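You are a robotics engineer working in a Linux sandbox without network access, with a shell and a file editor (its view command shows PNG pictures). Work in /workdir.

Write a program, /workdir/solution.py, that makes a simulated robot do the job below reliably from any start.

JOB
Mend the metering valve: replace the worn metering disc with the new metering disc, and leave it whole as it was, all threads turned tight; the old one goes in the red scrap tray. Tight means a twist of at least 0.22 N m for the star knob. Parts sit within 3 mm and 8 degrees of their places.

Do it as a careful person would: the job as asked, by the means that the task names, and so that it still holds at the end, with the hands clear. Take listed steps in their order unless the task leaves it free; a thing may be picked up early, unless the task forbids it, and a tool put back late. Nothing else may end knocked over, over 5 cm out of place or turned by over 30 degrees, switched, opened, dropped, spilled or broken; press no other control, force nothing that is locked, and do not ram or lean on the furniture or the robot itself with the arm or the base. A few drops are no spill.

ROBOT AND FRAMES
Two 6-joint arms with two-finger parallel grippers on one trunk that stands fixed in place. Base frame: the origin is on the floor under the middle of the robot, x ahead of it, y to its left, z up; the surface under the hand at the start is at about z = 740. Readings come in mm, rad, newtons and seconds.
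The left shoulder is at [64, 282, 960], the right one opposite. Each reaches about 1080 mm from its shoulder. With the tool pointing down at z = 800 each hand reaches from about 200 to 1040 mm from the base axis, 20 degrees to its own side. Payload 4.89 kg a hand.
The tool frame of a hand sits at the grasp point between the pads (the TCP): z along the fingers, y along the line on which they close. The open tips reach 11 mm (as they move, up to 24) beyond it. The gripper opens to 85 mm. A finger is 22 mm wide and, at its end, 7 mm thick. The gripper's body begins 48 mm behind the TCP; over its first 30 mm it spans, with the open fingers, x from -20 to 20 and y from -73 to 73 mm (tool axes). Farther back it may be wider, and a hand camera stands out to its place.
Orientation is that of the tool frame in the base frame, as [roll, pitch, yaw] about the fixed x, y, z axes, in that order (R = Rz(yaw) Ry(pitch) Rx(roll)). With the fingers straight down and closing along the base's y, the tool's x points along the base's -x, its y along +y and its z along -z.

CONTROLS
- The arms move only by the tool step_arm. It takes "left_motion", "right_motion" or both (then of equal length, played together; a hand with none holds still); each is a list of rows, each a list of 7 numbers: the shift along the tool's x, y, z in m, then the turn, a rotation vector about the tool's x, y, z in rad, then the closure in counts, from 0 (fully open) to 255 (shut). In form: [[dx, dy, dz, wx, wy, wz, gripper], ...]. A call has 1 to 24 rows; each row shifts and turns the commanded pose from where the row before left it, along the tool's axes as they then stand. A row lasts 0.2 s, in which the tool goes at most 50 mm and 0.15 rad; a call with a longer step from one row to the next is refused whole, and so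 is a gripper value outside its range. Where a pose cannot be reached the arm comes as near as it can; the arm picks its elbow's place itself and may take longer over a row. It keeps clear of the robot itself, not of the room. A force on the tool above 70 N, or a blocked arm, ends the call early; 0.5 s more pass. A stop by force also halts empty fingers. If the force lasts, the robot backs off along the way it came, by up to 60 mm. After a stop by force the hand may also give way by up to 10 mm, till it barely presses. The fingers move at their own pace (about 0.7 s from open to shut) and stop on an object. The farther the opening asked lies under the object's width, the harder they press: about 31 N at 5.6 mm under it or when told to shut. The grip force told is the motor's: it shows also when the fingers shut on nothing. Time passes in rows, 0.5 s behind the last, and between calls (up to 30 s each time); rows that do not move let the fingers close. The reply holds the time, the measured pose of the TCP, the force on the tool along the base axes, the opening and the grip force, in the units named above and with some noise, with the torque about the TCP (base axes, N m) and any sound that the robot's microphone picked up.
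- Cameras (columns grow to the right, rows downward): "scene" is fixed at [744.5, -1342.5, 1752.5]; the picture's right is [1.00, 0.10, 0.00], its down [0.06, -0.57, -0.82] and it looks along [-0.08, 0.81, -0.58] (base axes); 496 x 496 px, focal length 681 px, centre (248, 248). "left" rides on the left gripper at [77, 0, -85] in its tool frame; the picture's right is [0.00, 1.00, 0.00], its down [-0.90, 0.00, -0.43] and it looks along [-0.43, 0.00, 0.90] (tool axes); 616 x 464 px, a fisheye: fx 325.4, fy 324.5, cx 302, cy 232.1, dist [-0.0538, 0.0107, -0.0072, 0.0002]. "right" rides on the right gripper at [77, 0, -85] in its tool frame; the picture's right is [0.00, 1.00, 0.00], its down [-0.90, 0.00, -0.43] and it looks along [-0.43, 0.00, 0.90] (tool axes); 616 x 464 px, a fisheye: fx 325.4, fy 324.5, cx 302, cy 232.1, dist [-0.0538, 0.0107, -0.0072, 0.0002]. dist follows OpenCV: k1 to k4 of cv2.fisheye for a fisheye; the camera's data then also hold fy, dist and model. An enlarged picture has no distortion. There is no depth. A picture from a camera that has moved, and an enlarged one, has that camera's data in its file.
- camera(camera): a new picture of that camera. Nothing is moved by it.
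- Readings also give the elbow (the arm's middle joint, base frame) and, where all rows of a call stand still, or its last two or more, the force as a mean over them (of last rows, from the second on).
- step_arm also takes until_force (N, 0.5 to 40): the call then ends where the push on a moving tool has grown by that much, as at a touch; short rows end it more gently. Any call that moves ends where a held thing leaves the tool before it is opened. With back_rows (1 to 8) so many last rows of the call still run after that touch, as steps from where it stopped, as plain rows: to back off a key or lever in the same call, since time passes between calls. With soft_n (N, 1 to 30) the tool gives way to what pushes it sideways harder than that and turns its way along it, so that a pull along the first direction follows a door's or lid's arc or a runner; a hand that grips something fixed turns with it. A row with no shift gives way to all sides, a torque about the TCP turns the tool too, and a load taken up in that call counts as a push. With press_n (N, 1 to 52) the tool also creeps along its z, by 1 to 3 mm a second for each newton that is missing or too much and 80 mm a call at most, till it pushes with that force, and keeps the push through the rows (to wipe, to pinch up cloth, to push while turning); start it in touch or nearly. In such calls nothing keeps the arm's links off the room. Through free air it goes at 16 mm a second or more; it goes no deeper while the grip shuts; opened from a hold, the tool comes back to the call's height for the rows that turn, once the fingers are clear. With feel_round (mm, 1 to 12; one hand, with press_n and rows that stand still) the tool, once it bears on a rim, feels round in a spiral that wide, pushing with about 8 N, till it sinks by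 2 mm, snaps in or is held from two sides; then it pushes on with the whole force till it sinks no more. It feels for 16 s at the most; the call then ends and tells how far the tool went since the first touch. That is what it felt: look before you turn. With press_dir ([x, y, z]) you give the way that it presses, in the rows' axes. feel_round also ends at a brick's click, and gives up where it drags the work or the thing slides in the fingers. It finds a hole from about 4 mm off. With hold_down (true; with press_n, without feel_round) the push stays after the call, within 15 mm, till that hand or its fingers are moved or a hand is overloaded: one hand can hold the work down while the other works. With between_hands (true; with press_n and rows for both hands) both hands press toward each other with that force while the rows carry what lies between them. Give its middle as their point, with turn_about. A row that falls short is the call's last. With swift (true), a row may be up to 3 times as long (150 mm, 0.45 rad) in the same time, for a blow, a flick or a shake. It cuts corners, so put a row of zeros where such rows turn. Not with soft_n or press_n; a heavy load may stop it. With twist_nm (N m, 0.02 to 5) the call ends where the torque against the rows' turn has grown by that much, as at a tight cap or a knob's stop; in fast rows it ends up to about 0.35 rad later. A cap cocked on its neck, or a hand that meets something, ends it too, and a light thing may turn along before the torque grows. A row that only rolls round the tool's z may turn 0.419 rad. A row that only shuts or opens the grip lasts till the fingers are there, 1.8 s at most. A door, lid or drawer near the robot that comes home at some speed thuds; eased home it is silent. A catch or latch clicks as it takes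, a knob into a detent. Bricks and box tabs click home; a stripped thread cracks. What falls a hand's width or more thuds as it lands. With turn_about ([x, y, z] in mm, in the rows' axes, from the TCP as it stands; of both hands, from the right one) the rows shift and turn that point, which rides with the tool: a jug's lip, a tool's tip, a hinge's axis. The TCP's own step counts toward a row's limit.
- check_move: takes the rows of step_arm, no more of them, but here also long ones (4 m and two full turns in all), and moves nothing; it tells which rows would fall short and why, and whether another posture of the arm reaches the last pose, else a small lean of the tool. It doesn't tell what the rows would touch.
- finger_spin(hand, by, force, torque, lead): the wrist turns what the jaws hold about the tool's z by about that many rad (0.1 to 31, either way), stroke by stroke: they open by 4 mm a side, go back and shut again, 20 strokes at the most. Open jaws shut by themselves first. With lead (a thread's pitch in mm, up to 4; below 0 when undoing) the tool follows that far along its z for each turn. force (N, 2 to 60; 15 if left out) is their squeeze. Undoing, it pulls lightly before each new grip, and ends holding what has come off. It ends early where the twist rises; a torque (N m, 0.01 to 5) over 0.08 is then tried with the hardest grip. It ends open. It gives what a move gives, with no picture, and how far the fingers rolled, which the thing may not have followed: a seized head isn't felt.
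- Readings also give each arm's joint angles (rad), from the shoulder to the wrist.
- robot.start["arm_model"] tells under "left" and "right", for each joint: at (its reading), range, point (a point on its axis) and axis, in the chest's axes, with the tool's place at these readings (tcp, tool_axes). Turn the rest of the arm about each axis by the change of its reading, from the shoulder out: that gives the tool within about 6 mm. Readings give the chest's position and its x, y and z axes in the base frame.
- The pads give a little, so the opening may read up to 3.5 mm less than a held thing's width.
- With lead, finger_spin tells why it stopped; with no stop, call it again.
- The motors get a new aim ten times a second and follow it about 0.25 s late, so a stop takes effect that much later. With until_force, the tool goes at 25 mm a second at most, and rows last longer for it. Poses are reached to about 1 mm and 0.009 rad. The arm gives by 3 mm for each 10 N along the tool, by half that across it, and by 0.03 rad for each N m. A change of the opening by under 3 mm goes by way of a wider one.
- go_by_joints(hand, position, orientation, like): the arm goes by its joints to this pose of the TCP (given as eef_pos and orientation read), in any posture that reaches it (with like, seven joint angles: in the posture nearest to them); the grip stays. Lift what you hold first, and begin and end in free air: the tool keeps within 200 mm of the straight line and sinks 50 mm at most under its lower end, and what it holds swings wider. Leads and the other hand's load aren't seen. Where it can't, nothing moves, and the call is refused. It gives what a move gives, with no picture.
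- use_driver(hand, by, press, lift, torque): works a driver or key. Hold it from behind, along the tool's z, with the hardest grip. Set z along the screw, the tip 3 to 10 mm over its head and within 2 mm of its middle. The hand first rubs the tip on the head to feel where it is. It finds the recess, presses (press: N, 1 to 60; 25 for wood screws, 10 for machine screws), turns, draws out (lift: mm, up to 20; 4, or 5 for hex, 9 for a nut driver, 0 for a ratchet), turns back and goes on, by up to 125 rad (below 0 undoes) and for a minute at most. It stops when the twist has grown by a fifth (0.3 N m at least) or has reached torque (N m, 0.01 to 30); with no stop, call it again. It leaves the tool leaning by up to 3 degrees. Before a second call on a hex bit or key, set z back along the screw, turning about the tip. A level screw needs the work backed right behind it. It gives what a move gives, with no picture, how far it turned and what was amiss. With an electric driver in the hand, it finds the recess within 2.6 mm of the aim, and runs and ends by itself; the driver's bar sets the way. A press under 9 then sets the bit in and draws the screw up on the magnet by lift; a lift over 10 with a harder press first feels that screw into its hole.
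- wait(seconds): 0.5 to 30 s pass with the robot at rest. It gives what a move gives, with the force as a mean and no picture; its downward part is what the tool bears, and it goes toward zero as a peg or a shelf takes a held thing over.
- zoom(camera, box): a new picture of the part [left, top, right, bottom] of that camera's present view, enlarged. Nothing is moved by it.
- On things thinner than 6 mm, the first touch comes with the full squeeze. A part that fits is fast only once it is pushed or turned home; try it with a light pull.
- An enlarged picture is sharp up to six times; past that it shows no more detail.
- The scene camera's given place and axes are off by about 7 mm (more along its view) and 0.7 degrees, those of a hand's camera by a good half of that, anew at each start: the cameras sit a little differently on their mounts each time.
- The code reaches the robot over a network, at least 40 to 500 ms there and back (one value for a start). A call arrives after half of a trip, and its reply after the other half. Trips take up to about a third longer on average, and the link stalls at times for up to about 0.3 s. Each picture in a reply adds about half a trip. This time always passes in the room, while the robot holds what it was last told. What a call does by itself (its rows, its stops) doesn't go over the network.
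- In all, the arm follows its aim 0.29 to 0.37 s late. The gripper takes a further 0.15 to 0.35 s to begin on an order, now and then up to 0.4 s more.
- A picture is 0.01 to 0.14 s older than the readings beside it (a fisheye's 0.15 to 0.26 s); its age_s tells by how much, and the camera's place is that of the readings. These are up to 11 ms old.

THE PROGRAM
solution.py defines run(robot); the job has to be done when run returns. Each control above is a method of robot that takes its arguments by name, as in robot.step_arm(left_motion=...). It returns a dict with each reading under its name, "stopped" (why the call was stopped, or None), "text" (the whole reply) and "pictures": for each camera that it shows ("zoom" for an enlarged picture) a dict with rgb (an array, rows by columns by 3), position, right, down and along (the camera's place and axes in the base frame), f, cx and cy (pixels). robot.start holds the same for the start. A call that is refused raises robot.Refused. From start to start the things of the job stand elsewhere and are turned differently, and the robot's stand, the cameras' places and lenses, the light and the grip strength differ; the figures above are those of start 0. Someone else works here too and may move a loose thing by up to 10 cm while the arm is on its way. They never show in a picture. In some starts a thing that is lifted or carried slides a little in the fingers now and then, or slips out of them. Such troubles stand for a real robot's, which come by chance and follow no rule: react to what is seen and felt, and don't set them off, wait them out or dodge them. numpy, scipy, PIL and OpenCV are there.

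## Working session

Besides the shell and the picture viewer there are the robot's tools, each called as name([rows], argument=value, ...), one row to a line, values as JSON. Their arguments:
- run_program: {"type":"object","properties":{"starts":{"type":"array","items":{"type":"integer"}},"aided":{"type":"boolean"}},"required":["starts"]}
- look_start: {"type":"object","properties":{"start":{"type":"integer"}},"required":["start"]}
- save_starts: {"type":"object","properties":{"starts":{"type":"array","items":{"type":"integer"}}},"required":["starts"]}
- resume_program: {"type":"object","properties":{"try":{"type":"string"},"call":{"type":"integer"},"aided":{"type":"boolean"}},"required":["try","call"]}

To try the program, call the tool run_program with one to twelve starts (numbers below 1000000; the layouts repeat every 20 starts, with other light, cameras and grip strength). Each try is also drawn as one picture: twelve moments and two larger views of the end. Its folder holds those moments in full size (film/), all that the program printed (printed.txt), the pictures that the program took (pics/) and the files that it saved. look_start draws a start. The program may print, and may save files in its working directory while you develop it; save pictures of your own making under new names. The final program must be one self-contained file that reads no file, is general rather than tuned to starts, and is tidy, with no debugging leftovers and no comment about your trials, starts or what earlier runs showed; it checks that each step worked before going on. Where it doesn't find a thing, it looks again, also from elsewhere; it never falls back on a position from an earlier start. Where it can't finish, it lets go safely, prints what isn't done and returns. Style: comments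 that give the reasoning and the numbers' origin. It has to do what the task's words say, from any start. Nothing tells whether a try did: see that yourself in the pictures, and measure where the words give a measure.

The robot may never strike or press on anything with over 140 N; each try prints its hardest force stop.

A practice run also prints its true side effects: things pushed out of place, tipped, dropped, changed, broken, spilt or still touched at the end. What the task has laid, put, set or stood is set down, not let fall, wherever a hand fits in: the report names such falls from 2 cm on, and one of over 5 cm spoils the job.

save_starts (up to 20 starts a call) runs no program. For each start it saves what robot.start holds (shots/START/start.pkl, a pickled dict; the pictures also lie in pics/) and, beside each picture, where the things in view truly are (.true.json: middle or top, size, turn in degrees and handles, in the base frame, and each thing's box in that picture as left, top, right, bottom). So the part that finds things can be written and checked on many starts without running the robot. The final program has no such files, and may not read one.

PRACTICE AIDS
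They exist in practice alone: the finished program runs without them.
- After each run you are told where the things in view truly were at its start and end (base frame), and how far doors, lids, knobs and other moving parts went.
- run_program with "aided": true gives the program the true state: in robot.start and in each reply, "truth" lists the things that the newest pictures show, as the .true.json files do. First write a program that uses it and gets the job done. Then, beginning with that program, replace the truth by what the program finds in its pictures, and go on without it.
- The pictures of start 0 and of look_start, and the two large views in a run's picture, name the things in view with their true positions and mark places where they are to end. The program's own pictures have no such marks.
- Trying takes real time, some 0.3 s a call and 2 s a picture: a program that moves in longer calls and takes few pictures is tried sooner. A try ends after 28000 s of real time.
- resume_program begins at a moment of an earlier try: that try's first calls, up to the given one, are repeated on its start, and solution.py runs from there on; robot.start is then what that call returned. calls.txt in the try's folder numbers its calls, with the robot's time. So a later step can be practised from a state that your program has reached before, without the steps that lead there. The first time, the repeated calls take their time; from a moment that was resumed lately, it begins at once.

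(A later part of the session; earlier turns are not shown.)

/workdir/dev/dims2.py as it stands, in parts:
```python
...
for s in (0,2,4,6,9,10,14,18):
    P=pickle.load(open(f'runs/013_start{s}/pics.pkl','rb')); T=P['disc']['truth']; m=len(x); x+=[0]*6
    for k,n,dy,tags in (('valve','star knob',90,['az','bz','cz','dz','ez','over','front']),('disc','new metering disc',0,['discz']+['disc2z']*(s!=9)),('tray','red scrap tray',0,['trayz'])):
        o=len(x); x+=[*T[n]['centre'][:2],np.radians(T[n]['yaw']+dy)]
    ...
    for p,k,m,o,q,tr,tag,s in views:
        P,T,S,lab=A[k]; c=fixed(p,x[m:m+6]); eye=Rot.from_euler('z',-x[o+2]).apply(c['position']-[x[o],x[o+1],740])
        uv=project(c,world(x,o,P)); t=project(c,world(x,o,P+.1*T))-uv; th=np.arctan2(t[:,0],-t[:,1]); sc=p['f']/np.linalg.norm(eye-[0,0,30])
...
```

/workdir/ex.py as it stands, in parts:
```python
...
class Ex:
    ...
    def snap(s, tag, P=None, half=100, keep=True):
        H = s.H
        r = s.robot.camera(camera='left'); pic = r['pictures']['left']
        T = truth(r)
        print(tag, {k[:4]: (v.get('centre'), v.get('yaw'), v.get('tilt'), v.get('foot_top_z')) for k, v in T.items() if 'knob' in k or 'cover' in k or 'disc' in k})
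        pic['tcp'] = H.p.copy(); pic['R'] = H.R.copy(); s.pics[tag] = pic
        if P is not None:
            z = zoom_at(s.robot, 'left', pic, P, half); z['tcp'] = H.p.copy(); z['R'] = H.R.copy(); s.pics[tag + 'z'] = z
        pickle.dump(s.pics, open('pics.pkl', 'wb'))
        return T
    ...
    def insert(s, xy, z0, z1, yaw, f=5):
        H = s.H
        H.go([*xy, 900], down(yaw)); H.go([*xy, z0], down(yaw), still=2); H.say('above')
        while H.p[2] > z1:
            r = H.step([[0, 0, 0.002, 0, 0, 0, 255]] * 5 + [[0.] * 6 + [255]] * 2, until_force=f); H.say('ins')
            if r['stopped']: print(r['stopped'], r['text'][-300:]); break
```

View /workdir/tmp/a.png

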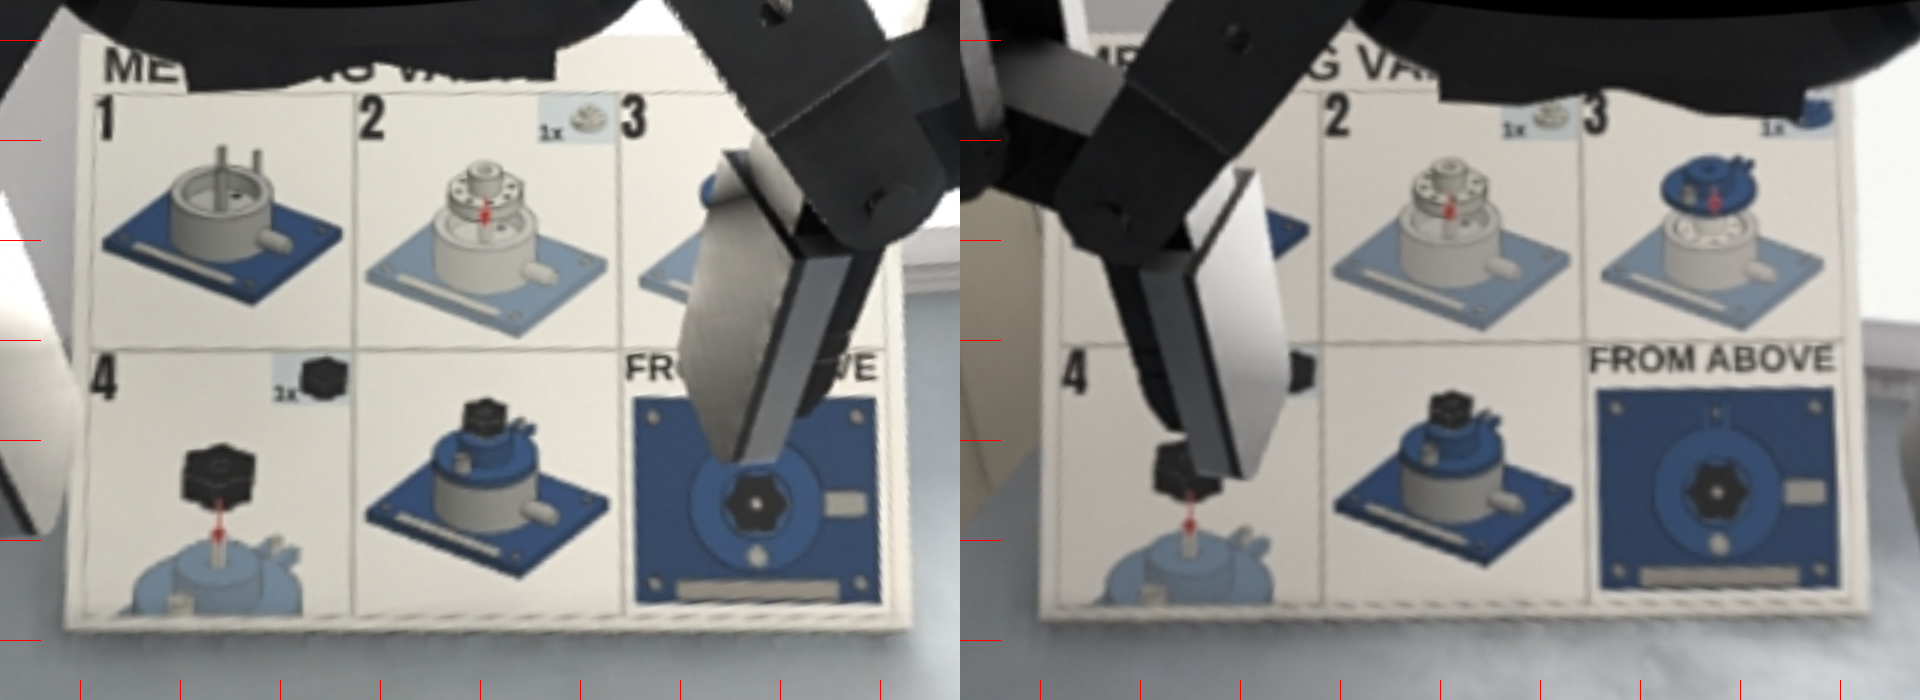

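```bash
cd /workdir && cat > dev/p1_shapes.py <<'E'
"""Replace the worn metering disc of a metering valve and close the valve again.

Each thing is known by its shape and found by laying its edges over a hand camera's pictures.
Each step is one loop: look where the part is, stop if it is where it belongs, else grip it and
take it there. So a part that was moved, slid in the fingers or fell is simply found anew.
Lengths are in mm and angles in rad; a pose is a 4x4 matrix, in the base frame unless said.
"""
import functools
import itertools
from collections import namedtuple

import cv2
import numpy as np
from numpy.linalg import inv, norm
from scipy import ndimage
from scipy.optimize import least_squares
from scipy.spatial import ConvexHull
from scipy.spatial.transform import Rotation

UP = np.array([0.0, 0.0, 1.0])
DEG = np.pi / 180
TURN = 2 * np.pi


class Mishap(Exception):
    """A step went wrong in a way that a new look and a new attempt may mend."""


class OutOfReach(Mishap):
    """This arm has no clear way to the pose that is needed."""


class Unfinished(Exception):
    """The job cannot go on."""


# ---------------------------------------------------------------------------------------- poses

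def pose(position=(0, 0, 0), turn=(0, 0, 0)):
    frame = np.eye(4)
    frame[:3, :3] = Rotation.from_rotvec(turn).as_matrix()
    frame[:3, 3] = position
    return frame


FLIP = pose(turn=(0, np.pi, 0))  # the tool with its fingers down, closing along y


def standing(position, yaw):
    return pose(position, UP * yaw)


def fingers_down(position, yaw, lean=0.0):
    """A tool pose; a lean above zero tips the fingers away from the hand camera's side."""
    return standing(position, yaw) @ FLIP @ pose(turn=(0, -lean, 0))


def placed(frame, points):
    return np.asarray(points, float) @ frame[:3, :3].T + frame[:3, 3]


def raised(frame, by):
    return pose(UP * by) @ frame


def turn_of(frame):
    return Rotation.from_matrix(frame[:3, :3]).as_rotvec()


def yaw_of(frame):
    return np.arctan2(frame[1, 0], frame[0, 0])


def tilt_of(frame):
    return np.arccos(np.clip(frame[2, 2], -1, 1))


def wrapped(angle, period=TURN):
    return (angle + period / 2) % period - period / 2


def swing_and_yaw(tool):
    """A tool's attitude as a turn about the vertical, followed by a swing out of it."""
    swing = np.cross(tool[:3, 2], UP) / np.sinc(tilt_of(tool @ FLIP) / np.pi)
    return swing, yaw_of(pose(turn=-swing) @ tool @ FLIP)


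def span(half, step):
    return step * np.arange(-round(half / step), round(half / step) + 1)


def grid(*axes):
    return np.stack(np.meshgrid(*axes, indexing='ij'), -1).reshape(-1, len(axes)).astype(float)


# --------------------------------------------------------------------------------------- shapes

def ring(radius, z, centre=(0, 0), count=None):
    """A level circle as rows of point and direction."""
    count = count or int(np.clip(2 * radius, 8, 48))
    angle = np.arange(count) * TURN / count
    cos, sin, zero = np.cos(angle), np.sin(angle), np.zeros(count)
    return np.column_stack([centre[0] + radius * cos, centre[1] + radius * sin, zero + z,
                            -sin, cos, zero])


def line(start, end, spacing):
    """A straight edge as rows of point and direction."""
    way = np.subtract(end, start)
    count = max(2, round(norm(way) / spacing))
    points = start + np.outer((np.arange(count) + 0.5) / count, way)
    return np.hstack([points, np.tile(way / norm(way), (count, 1))])


def outline(corners, spacing):
    corners = np.asarray(corners, float)
    return np.vstack([line(a, b, spacing) for a, b in zip(corners, np.roll(corners, 1, 0))])


def oblong(xs, ys, z):
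    return [(xs[0], ys[0], z), (xs[1], ys[0], z), (xs[1], ys[1], z), (xs[0], ys[1], z)]


class Solid:
    """A convex body: its faces' planes, and points on its skin at about the given spacing."""

    def __init__(self, corners, spacing=5):
        corners = np.asarray(corners, float)
        self.planes = np.unique(ConvexHull(corners).equations.round(6), axis=0)
        low, high = corners.min(0), corners.max(0)
        points = grid(*[np.linspace(a, b, int((b - a) / spacing) + 2) for a, b in zip(low, high)])
        gap = self.gap(points)
        self.skin = np.vstack([corners, points[(gap < 0.01) & (gap > -spacing / 2)]])
        self.middle, self.radius = (low + high) / 2, norm(high - low) / 2

    def gap(self, points):
        """Distance of the points (a little less off an edge); below zero inside."""
        return (points @ self.planes[:, :3].T + self.planes[:, 3]).max(-1)

    def hides(self, points, eye):
        """Whether it stands between eye and points; shrunk by 0.2 so its own edges show."""
        near = points @ self.planes[:, :3].T + self.planes[:, 3] + 0.2
        far = self.planes[:, :3] @ eye + self.planes[:, 3] + 0.2
        crossing = near / np.where(near == far, 1e-9, near - far)
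        enters = np.where(near > far, crossing, 0).max(1)
        leaves = np.where(near <= far, crossing, 1).min(1)
        return np.maximum(enters, 0) < np.minimum(leaves, 1)


def block(xs, ys, zs, spacing=5):
    return Solid(grid(xs, ys, zs), spacing)


def turned(profile, centre=(0, 0)):
    """A round body from the (radius, z) corners of its profile."""
    return Solid(np.vstack([ring(radius, z, centre)[:, :3] for radius, z in profile]))


# Colours as ratios, so that the light's strength drops out. The blue has b/r 1.5 to 3, the brown
# g/b about 1.7, the red r/g 1.6 and more; a camera's cast changes these by about a twentieth.
def blue(r, g, b):
    return b > 1.35 * r


def brown(r, g, b):
    return (g > 1.2 * b) & (r > g)


def red(r, g, b):
    return (r > 1.4 * g) & (g < 1.3 * b)


def colourless(r, g, b):
    return np.maximum(r, b) < 1.3 * np.minimum(r, b) + 8


# Where to grip: the point between the pads, the width there, how far the tips pass that point,
# and the step in which the pads' line may be turned about the part's axis.
Grip = namedtuple('Grip', 'centre width depth step')


class Thing:
    """A shape in its own frame: the origin under its axis, z up.

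    rings: edges that stay the same as it spins; marks: the others, which repeat after period;
    shade: +1 or -1 if it is lighter or darker than the table; seat: its height in the valve.
    """

    def __init__(self, name, solids, rings=(), marks=(), period=TURN, colour=colourless, shade=0,
                 grips=(), seat=None):
        self.name, self.solids, self.period = name, solids, period
        self.colour, self.shade, self.grips, self.seat = colour, shade, grips, seat
        self.rings = np.vstack([np.empty((0, 6)), *rings])
        self.edges = np.vstack([self.rings, *marks])
        self.skin = np.vstack([solid.skin for solid in solids])
        self.core = solids[0].middle + 0.75 * (solids[0].skin - solids[0].middle)
        self.height = self.skin[:, 2].max()
        self.middle = UP * self.height / 2
        self.radius = norm(self.skin[:, :2], axis=1).max()


# All sizes below were measured on enlarged pictures from several sides, to about 0.3 mm.
# The valve's x axis points from the stud to the guide pin, away from its label.
STUD_TOP = 95
PITCH = 1.25       # of the stud's M8 thread
THREAD_START = 84.5  # height of the knob's foot where it meets the thread: six turns over its seat

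VALVE = Thing(
    'valve',
    [block((-60, 65), (-74.5, 74.5), (0, 10), 10), turned([(42, 10), (42, 50)]),
     turned([(5, 50), (4, STUD_TOP)]), turned([(3, 10), (3, 66)], (50, 0)),
     block((-8, 8), (-70, -40), (10, 36))],
    rings=[ring(41.2, 52), ring(32, 52), ring(3, STUD_TOP)],
    marks=[outline(oblong((-59.5, 64.3), (-74, 74), 10), 5),
           outline(oblong((-58.2, -46), (-50, 50), 10), 4), ring(2, 66, (50, 0)),
           *[ring(4.6, 11, screw) for screw in grid((-47.7, 53.3), (-63, 63))]],
    colour=blue)

COVER_PLATE = [(42, 0.5), (42, 6), (41.2, 6.8)]
COVER_BOSS = [(22, 6.8), (22, 24), (21, 25)]
PRONGS = [(-8.8, -3.9), (3.9, 8.8)]
COVER = Thing(
    'valve cover',
    [turned(COVER_PLATE), turned(COVER_BOSS), turned([(7, 6.8), (7, 20)], (-32, 0)),
     *[block((41, 57), ys, (0, 6.8)) for ys in PRONGS]],
    rings=[*[ring(*corner) for corner in COVER_PLATE + COVER_BOSS], ring(5.3, 25), ring(5.3, 0.5)],
    marks=[ring(7, 20, (-32, 0), 20),
           *[outline(oblong((42, 57), ys, z), 2.5) for ys in PRONGS for z in (0, 6.8)]],
    colour=blue, seat=52,
    grips=[Grip((0, 0, 16), 44, 7, 15 * DEG), Grip((50, 0, 3.4), 17.6, 3, np.pi)])


def star(z):
    """The knob's six points and the six notches between them."""
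    return np.where(np.arange(12)[:, None] % 2, ring(20.1, z, count=12),
                    ring(16.1, z, count=12))[:, :3]


KNOB = Thing(
    'star knob',
    [turned([(17.4, 7), (17.4, 21)]), turned([(13, 0), (13, 7)]),
     *[Solid(np.vstack([star(z)[[k - 1, k, (k + 1) % 12]] for z in (7, 21)]))
       for k in range(1, 12, 2)]],
    rings=[ring(4.4, 21, count=12), ring(4.4, 0, count=12), ring(13, 0)],
    marks=[outline(star(21), 2), outline(star(7), 2)],
    period=60 * DEG, shade=-1, seat=77, grips=[Grip((0, 0, 14), 38, 10, 15 * DEG)])

DISC_FLANGE = [(29.2, 0), (30, 0.8), (30, 13.2), (29.2, 14)]
DISC_HUB = [(14, 14), (14, 31), (13, 32)]


def disc(name, **looks):
    return Thing(
        name, [turned(DISC_FLANGE), turned(DISC_HUB)],
        rings=[*[ring(*corner) for corner in DISC_FLANGE + DISC_HUB], ring(5.3, 32), ring(5.3, 0)],
        marks=[ring(3.5, 14.3, pocket[:2]) for pocket in ring(22.2, 0, count=8)],
        period=45 * DEG, seat=36,
        grips=[Grip((0, 0, 23), 28, 7, 15 * DEG), Grip((0, 0, 7), 60, 5, 15 * DEG)], **looks)


NEW = disc('new metering disc', shade=1)
WORN = disc('worn metering disc', colour=brown)

TRAY_FLOOR = 4
TRAY_INSIDE = np.array([52, 62])  # half of the inner width and length
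TRAY = Thing(
    'scrap tray',
    [block((-55, 55), (-65, 65), (0, TRAY_FLOOR), 10),
     *[block((52 * side, 54.5 * side), (-64, 64), (0, 22), 10) for side in (-1, 1)],
     *[block((-54, 54), (62 * side, 64.5 * side), (0, 22), 10) for side in (-1, 1)]],
    marks=[outline(oblong((-52, 52), (-62, 62), 22), 6),
           outline(oblong((-54.5, 54.5), (-64.5, 64.5), 22), 6)],
    period=np.pi, colour=red)


def on_board(corners):
    """From (height on the board, sideways, 0) to the leaflet's frame: it leans back by 30 deg."""
    return placed(pose((0, 0, 4), (0, -60 * DEG, 0)), corners)


# Only an obstacle: an A3 board on a stand, found by its rim, its grid and its one dark square.
LEAFLET = Thing(
    'leaflet',
    [Solid(np.vstack([on_board(oblong((0, 300), (-210, 210), 0)),
                      oblong((0, 190), (-210, 210), 0)]), 30)],
    marks=[outline(on_board(oblong(heights, sides, 0)), 12) for heights, sides in [
        ((0, 300), (-210, 210)), ((139, 268), (-200, 200)), ((8, 268), (-67, 67)),
        ((14, 117), (-196, -73))]],
    colour=None)


def tip_reach(opening):
    """How far the finger tips stand beyond the TCP: they swing on links of 57 mm."""
    return 24 - 57 + np.sqrt(57 ** 2 - ((opening - 12) / 2) ** 2)


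@functools.lru_cache(None)
def gripper(opening):
    """Pads, finger links and body in the tool frame, with a little to spare behind the pads."""
    tip, half = tip_reach(opening), opening / 2
    solids = [block((-38, 38), (-45, 45), (-240, -62), 20)]
    for side in (-1, 1):
        def level(x, inner, outer, z):
            return oblong((-x, x), (side * inner, side * outer), z)
        solids += [
            Solid(level(11, half, half + 7.5, tip) + level(11, half, half + 17, tip - 38), 4),
            Solid(level(15, half, half + 27, tip - 36) + level(20, 10, half + 33, -78), 10)]
    return Thing('gripper', solids)


# The hand camera and the box opposite it; they take room but hide nothing.
FITTINGS = np.vstack([block((40, 105), (-28, 28), (-130, -62), 15).skin,
                      block((-85, -38), (-35, 35), (-160, -75), 15).skin])


def gap_to(scene, points):
    """Least distance from the points to the things of a scene (thing -> pose), up to 100."""
    least = 100.0
    for thing, frame in scene.items():
        local = placed(inv(frame), points)
        for solid in thing.solids:
            near = local[norm(local - solid.middle, axis=1) < solid.radius + max(least, 0)]
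            if len(near):
                least = min(least, solid.gap(near).min())
    return least


E
cat > dev/p2_vision.py <<'E'
# --------------------------------------------------------------------------------------- seeing

DIRECTIONS = 12  # an edge is only matched with one that runs the same way within about 20 degrees


def camera_pose(picture):
    frame = pose(picture['position'])
    frame[:3, :3] = np.column_stack([picture['right'], picture['down'], picture['along']])
    return frame


def project(picture, camera, points):
    """Pixels of points, for a fisheye picture or an enlarged one."""
    x, y, z = np.moveaxis(placed(inv(camera), points), -1, 0)
    if picture.get('model') == 'fisheye':
        off_axis = np.hypot(x, y) + 1e-9
        angle = np.minimum(np.arctan2(off_axis, z), 1.4)  # the polynomial folds back beyond
        scale = angle * np.polyval([*picture['dist'][::-1], 1], angle ** 2) / off_axis
    else:
        scale = 1 / np.maximum(z, 1)
    return np.stack([picture['cx'] + picture['f'] * scale * x,
                     picture['cy'] + picture.get('fy', picture['f']) * scale * y], -1)


def find_edges(rgb):
    """Edge points to a fraction of a pixel, and the angles of their normals."""
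    # The square root evens out contrast between light and shade.
    image = cv2.GaussianBlur(np.sqrt(rgb.astype(np.float32) + 10), (0, 0), 1.0)
    dx, dy = cv2.Sobel(image, -1, 1, 0, scale=1 / 8), cv2.Sobel(image, -1, 0, 1, scale=1 / 8)
    xx, yy, xy = (dx * dx).sum(2), (dy * dy).sum(2), (dx * dy).sum(2)
    angle = np.arctan2(2 * xy, xx - yy) / 2
    strength = np.sqrt((xx + yy + np.hypot(xx - yy, 2 * xy)) / 2)
    row, column = np.indices(strength.shape, np.float32)
    cos, sin = np.cos(angle), np.sin(angle)
    ahead = cv2.remap(strength, column + cos, row + sin, cv2.INTER_LINEAR)
    behind = cv2.remap(strength, column - cos, row - sin, cv2.INTER_LINEAR)
    # Soft shadows stay under 0.2 and real outlines over 0.4; grain may ask for more.
    peak = (strength > ahead) & (strength >= behind)
    peak &= strength > max(0.28, 4 * np.median(strength))
    shift = (behind - ahead)[peak] / (ahead + behind - 2 * strength)[peak] / 2
    points = np.column_stack([column[peak] + shift * cos[peak], row[peak] + shift * sin[peak]])
    return points, angle[peak]


class View:
    """A hand camera's picture, with a table of the nearest edge for each pixel and direction."""

    def __init__(self, picture, hand):
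        self.picture, self.hand = picture, hand
        self.rgb = np.asarray(picture['rgb'])
        self.size = np.array(self.rgb.shape[1::-1])
        self.fingers = {gripper(round(hand.opening)): hand.pose}
        self.edges, angles = find_edges(self.rgb)
        self.nearest = np.full((DIRECTIONS, *self.rgb.shape), -1e3, np.float32)[..., :2]
        for direction, table in enumerate(self.nearest):
            alike = abs(wrapped(angles - direction * np.pi / DIRECTIONS, np.pi)) < 20 * DEG
            if alike.any():
                row, column = self.cells(self.edges[alike])
                table[row, column] = self.edges[alike]
                table[:] = table[tuple(ndimage.distance_transform_edt(
                    table[..., 0] < -999, return_distances=False, return_indices=True))]

    @property
    def camera(self):
        return camera_pose(self.picture) @ self.hand.mount

    def pixels(self, points):
        return project(self.picture, self.camera, points)

    def cells(self, pixels):
        column, row = np.moveaxis(np.clip(pixels.round().astype(int), 0, self.size - 1), -1, 0)
        return row, column

    def inside(self, pixels):
        return ((pixels > 3) & (pixels < self.size - 4)).all(-1)

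    def colours(self, points):
        """Red, green and blue where the points appear."""
        return self.rgb[self.cells(self.pixels(points))].T.astype(np.float32)

    def shows(self, points, scene):
        """Which points lie in the picture with neither the fingers nor the scene in the way."""
        seen = self.inside(self.pixels(points))
        for thing, frame in {**scene, **self.fingers}.items():
            local, eye = placed(inv(frame), points), placed(inv(frame), self.camera[:3, 3])
            for solid in thing.solids:
                seen[seen] = ~solid.hides(local[seen], eye)
        return seen

    def seen_edges(self, edges, frame, scene):
        return edges[self.shows(placed(frame, edges[:, :3]), scene)]

    def match(self, edges, frame, shifts=0.0):
        """For each edge point: the nearest like edge, its distance in mm, and the normal in mm
        per pixel."""
        points = placed(frame, edges[:, :3]) + shifts
        pixels = self.pixels(points)
        along = self.pixels(points + edges[:, 3:] @ frame[:3, :3].T) - pixels
        angle = np.arctan2(along[..., 0], -along[..., 1])
        direction = (angle * DIRECTIONS / np.pi).round().astype(int) % DIRECTIONS
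        found = self.nearest[(direction, *self.cells(pixels))]
        scale = norm(points - self.camera[:3, 3], axis=-1) / self.picture['f']
        # The first pixel is free: edge points are a pixel apart.
        miss = np.where(self.inside(pixels), np.maximum(norm(found - pixels, axis=-1) - 1, 0), 1e3)
        return found, miss * scale, np.stack([np.cos(angle), np.sin(angle)], -1) * scale[..., None]


def sweep(thing, frames, shifts, views, blur, edges=None):
    """Each frame at the shift where its edges fit best, best first. blur: the miss forgiven."""
    edges = thing.edges if edges is None else edges
    results = []
    for frame in frames:
        score = np.zeros(len(shifts))
        for view in views:
            seen = view.seen_edges(edges, frame, {thing: frame})
            seen = seen[::len(seen) // 150 + 1]
            miss = view.match(seen, frame, shifts[:, None])[1]
            score += np.exp(-(miss / blur) ** 2).sum(1) / (len(seen) + 5)
        results.append((score.max(), pose(shifts[score.argmax()]) @ frame))
    return [frame for _, frame in sorted(results, key=lambda result: -result[0])]


# How far a fit may stray from its start, along and about the thing's own x, y and z.
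ON_TABLE = np.array([10, 10, 0.3, 0.003, 0.003, 0.3])
ON_STUD = np.array([0.7, 0.7, 5, 0.02, 0.02, 0.3])
FREE = np.array([10, 10, 10, 0.2, 0.2, 0.3])


def refine(thing, start, views, others, slack, widths=(3, 2, 1.5, 1, 0.7, 0.5, 0.5)):
    """Pull the thing's edges onto those of the views, matching ever more narrowly."""
    def frame_at(change):
        return start @ pose(change[:3], change[3:])

    def errors(change):
        return np.concatenate([
            ((view.pixels(placed(frame_at(change), edges[:, :3])) - found) * normals).sum(1)
            for view, edges, found, normals in pairs])

    change = np.zeros(6)
    for width in widths:
        frame, pairs = frame_at(change), []
        for view in views:
            edges = view.seen_edges(thing.edges, frame, {**others, thing: frame})
            found, miss, normals = view.match(edges, frame)
            pairs.append((view, edges[miss < width], found[miss < width], normals[miss < width]))
        slope = np.column_stack([(errors(change + nudge) - errors(change)) / 1e-4
                                 for nudge in 1e-4 * np.eye(6)])
        for _ in range(4):
            error = errors(change)
            weighted = slope.T / (1 + (2.5 * error / width) ** 2)
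            change -= np.linalg.solve(weighted @ slope + np.diag(1 / slack ** 2),
                                      weighted @ error + change / slack ** 2)
    return frame_at(change)


def agreement(thing, frame, views, others):
    """0 to 1: the share of the thing's visible edges that the views show, less if its colour is
    wrong or hardly anything of it can be seen."""
    shares = []
    for view in views:
        edges = view.seen_edges(thing.edges, frame, {**others, thing: frame})
        share = (view.match(edges, frame)[1] < 0.8).sum() / max(len(edges), len(thing.edges) / 5)
        core = placed(frame, thing.core)
        core = core[view.shows(core, others)]
        if thing.colour and len(core) > 10:
            share *= min(1, 2.5 * thing.colour(*view.colours(core)).mean())
        shares.append(share)
    return np.mean(shares)


def best_fit(thing, frames, views, others, slack):
    """The best of these starts after refining, as (agreement, pose)."""
    fits = [refine(thing, frame, views, others, slack) for frame in frames]
    return max(((agreement(thing, fit, views, others), fit) for fit in fits), key=lambda f: f[0])


def spins(thing, frame, step):
    return [frame @ pose(turn=UP * angle) for angle in np.arange(0, thing.period - 1e-6, step)]


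def fit_standing(thing, foot, view, others, reach=24):
    """The thing standing upright at the height of foot and within reach of it."""
    step = 4 / thing.radius  # moves the outermost edge by 4 mm
    frames = sweep(thing, spins(thing, pose(foot), 2 * step),
                   grid(span(reach, 4), span(reach, 4), [0]), [view], 4)
    frames = [frame @ pose(turn=UP * angle) for frame in frames[:4] for angle in span(step, step / 2)]
    frames = sweep(thing, frames, grid(span(4, 1), span(4, 1), [0]), [view], 1.5)
    return best_fit(thing, frames[:3], [view], others, ON_TABLE)


def fit_on_stud(part, valve, view, others):
    """The part anywhere between its seat and the stud's top."""
    heights = np.arange(-2, STUD_TOP - part.seat, 1.5)
    frames = sweep(part, spins(part, raised(valve, part.seat), 2 / part.radius),
                   grid([0], [0], heights), [view], 1.5)
    return best_fit(part, frames[:4], [view], others, ON_STUD)


def fit_lying(part, foot, views, others):
    """The part in any attitude within 35 mm of foot, on the table or on top of the valve."""
    # Places for its middle: those around which all views show its colour.
    places = foot + grid(span(35, 5), span(35, 5), np.arange(8, 110, 6))
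    likeness = np.prod([ndimage.gaussian_filter(
        colour_mask(part, *view.rgb.transpose(2, 0, 1).astype(np.float32), view.size.max() // 2),
        0.35 * part.radius * view.picture['f'] / norm(foot - view.camera[:3, 3]),
    )[view.cells(view.pixels(places))] + 0.05 for view in views], 0)
    places = places[np.argsort(-likeness)[:250]]
    # First the axis, from the round edges (for the knob: a circle between points and notches).
    rings = np.vstack([part.rings, *([ring(18, 7), ring(18, 21)] if part is KNOB else [])])
    frames = [standing(places[0], yaw) @ pose(turn=(0, tilt, 0)) @ pose(-part.middle)
              for tilt in np.linspace(0, np.pi, 13)
              for yaw in np.linspace(0, TURN, 1 + round(23 * np.sin(tilt)), endpoint=False)]
    frames = sweep(part, frames, places - places[0], views, 3.5, rings)
    near = grid(*[span(3, 1.5)] * 3)
    frames = [sweep(part, spins(part, refine(part, frame, views, others, FREE, (5, 4, 3)),
                                4 / part.radius), near, views, 2)[0] for frame in frames[:12]]
    return best_fit(part, frames, views, others, FREE)


def fit_held(part, expected, tool, view, others):
    """The part in the fingers, where it may have slid between the pads and turned about them."""
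    tips = tool @ pose((0, 0, 15))
    frames = [tips @ pose(turn=(0, angle, 0)) @ inv(tips) @ expected for angle in span(0.3, 0.06)]
    slides = grid(span(7.5, 1.5), span(1, 1), np.arange(-4.5, 15, 1.5)) @ tool[:3, :3].T
    frames = [frame @ pose(turn=UP * angle) for frame in sweep(part, frames, slides, [view], 2)[:3]
              for angle in span(min(part.period / 2, 0.5), 2 / part.radius)]
    frames = sweep(part, frames, grid(*[span(2, 1)] * 3), [view], 1.2)
    return best_fit(part, [expected, *frames[:4]], [view], others, FREE * 0.3)


def colour_mask(thing, r, g, b, window):
    """1 where pixels may belong to the thing. Black and white are told from the grey table by
    their brightness against the median over a window well wider than the thing."""
    mask = thing.colour(r, g, b)
    if thing.shade:
        ground = cv2.medianBlur(g.astype(np.uint8), min(window, 254) | 1) + 1.0
        mask &= g > 1.1 * ground if thing.shade > 0 else g < 0.7 * ground
    return mask.astype(np.float32)


def likely_spots(thing, view, table, lookalikes):
    """Places on the table where the view has a patch of the thing's colour and size, as
    (how full the patch is, place). Things that look alike are left out."""
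    cell, axis = 4, span(560, 4)
    centre = placed(view.camera, (0, 0, 150))
    places = grid(centre[0] + axis, centre[1] + axis, [table + 5])
    colours = view.colours(places + UP * 10).reshape(3, len(axis), -1)
    mask = colour_mask(thing, *colours, 160 // cell)
    mask *= view.shows(places, lookalikes).reshape(mask.shape)
    fullness = ndimage.gaussian_filter(mask, 0.5 * thing.radius / cell)
    peaks = fullness == ndimage.maximum_filter(fullness, int(2 * thing.radius / cell))
    peaks = np.flatnonzero(peaks & (fullness > 0.25))
    return [(fullness.flat[k], places[k] - UP * 5) for k in peaks]


def calibrate(views, fits):
    """The camera's offset on its mount, and the valve's pose, that make single fits agree.

    Each fit says where the valve appears in one view. The offset (some 4 mm and 0.4 degrees)
    turns with the hand and the valve does not, which tells the two apart. Also gives the
    remaining error in pixels.
    """
    points = VALVE.edges[::8, :3]
    seen = [view.pixels(placed(fit, points)) for view, fit in zip(views, fits)]
    first = standing(fits[0][:3, 3], yaw_of(fits[0]))

    def unpack(x):
        return pose(x[:3], x[3:6] / 100), first @ standing(x[6:9], x[9] / 100)

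    def errors(x):
        mount, valve = unpack(x)
        return np.concatenate([
            project(view.picture, camera_pose(view.picture) @ mount, placed(valve, points)) - pixels
            for view, pixels in zip(views, seen)]).ravel()

    result = least_squares(errors, np.zeros(10))
    return (*unpack(result.x), np.sqrt(np.mean(result.fun ** 2)))


E
cat > dev/harness.py <<'E'
import sys,pickle,time,types; sys.path.insert(0,'/workdir')
src=open('/workdir/dev/p1_shapes.py').read()+open('/workdir/dev/p2_vision.py').read()
exec(compile(src,'prog','exec'))
class FH:
    def __init__(s): s.mount=np.eye(4)
def mk(p,h,w=None):
    h.pose=pose(p['tcp']); h.pose[:3,:3]=p['R']; h.opening=p.get('w',85) if w is None else w
    return View(p,h)
def tpose(t,dy=0): return standing([*t['centre'][:2],t['foot_top_z'][0]],np.radians(t['yaw']+dy))
def draw(view,scene,only=None,size=None,fingers=False):
    im=view.rgb.copy()
    for th,fr in scene.items():
        if only and th not in only: continue
        e=view.seen_edges(th.edges,fr,scene); miss=view.match(e,fr)[1]
        for (u,v),m in zip(view.pixels(placed(fr,e[:,:3])),miss): cv2.circle(im,(int(u*16),int(v*16)),22,(0,255,0) if m<0.8 else (255,0,255),-1,cv2.LINE_AA,4)
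    if fingers:
        for th,fr in view.fingers.items():
            for so in th.solids[1:]: cv2.polylines(im,[cv2.convexHull(view.pixels(placed(fr,so.skin)).clip(-2000,2000).astype(np.int32))],True,(255,255,0),1)
    return im
def sheet(ims,cols,size,out='/workdir/tmp/a.png',labels=None):
    W=np.zeros((size*((len(ims)+cols-1)//cols),size*cols,3),np.uint8)
    for j,im in enumerate(ims):
        s=size/max(im.shape[:2]); im=cv2.resize(im,None,fx=s,fy=s,interpolation=cv2.INTER_AREA)
        if labels: cv2.putText(im,str(labels[j]),(4,16),0,0.5,(255,255,0),1,cv2.LINE_AA)
        W[j//cols*size:j//cols*size+im.shape[0],j%cols*size:j%cols*size+im.shape[1]]=im
    cv2.imwrite(out,W[...,::-1])
def err(T,G,per=TURN): return np.r_[T[:3,3]-G[:3,3],tilt_of(T)/DEG,wrapped(yaw_of(T)-yaw_of(G),per)/DEG].round(2)
np.set_printoptions(suppress=True,linewidth=200)
E
cat > dev/t_cal.py <<'E'
from harness import *
ims=[];mounts={}
for s in (0,2,4,6,9,10,14,18):
    P=pickle.load(open(f'runs/013_start{s}/pics.pkl','rb')); T=P['disc']['truth']; h=FH(); t0=time.time()
    V=tpose(T['star knob'],90); V[2,3]=740
    views=[mk(P[k],h) for k in ('az','bz','cz','dz')]
    guess=pose((4,-3,0))@V@pose(turn=(0,0,0.02)); fits=[];ag=[]
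    for v in views:
        oth={COVER:raised(guess,52),KNOB:raised(guess,77)}
        fr=sweep(VALVE,[guess@pose(turn=UP*a) for a in span(.04,.04)],grid(span(14,2),span(14,2),span(8,4)),[v],2.5)
        fr=sweep(VALVE,[fr[0]@pose(turn=UP*a) for a in span(.02,.01)],grid(span(2,.7),span(2,.7),span(4,1.3)),[v],1)
        a,f=best_fit(VALVE,fr[:2],[v],{COVER:raised(fr[0],52),KNOB:raised(fr[0],77)},FREE*[1,1,1,.05,.05,1]); fits.append(f); ag.append(round(a,2))
    h.mount,valve,rms=calibrate(views,fits); mounts[s]=(h.mount,valve)
    sc={VALVE:valve,COVER:raised(valve,52),KNOB:raised(valve,77)}
    print(s,np.array(ag),'rms',rms.round(2),h.mount[:3,3].round(1),(turn_of(h.mount)/DEG).round(2),'valve',err(valve,V),round(time.time()-t0,1))
    out=[]
    for part in (COVER,KNOB):
        a,f=fit_on_stud(part,valve,views[3],{k:v for k,v in sc.items() if k is not part}); out+=[round(a,2),err(f,sc[part],part.period)]
    for k in ('discz','disc2z'):
        D=tpose(T['new metering disc']); v=mk(P[k],h); a,f=fit_standing(NEW,np.r_[D[:2,3]+[9,-7],valve[2,3]],v,sc); out+=[round(a,2),err(f,D,NEW.period)]
    print('    ',*out,round(time.time()-t0,1))
    if s in(9,18): ims+=[draw(views[1],sc,fingers=True),draw(views[3],sc),draw(v,{NEW:f})]
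pickle.dump(mounts,open('tmp/mounts.pkl','wb'))
sheet(ims,3,616)
E
PYTHONPATH=dev python dev/t_cal.py
```

```text
Traceback (most recent call last):
  File "/workdir/dev/t_cal.py", line 1, in <module>
    from harness import *
  File "/workdir/dev/harness.py", line 3, in <module>
    exec(compile(src,'prog','exec'))
    ~~~~^^^^^^^^^^^^^^^^^^^^^^^^^^^^
  File "prog", line 12, in <module>
    for th,fr in scene.items():
    ^^^^^^
ModuleNotFoundError: No module named 'cv2'
```

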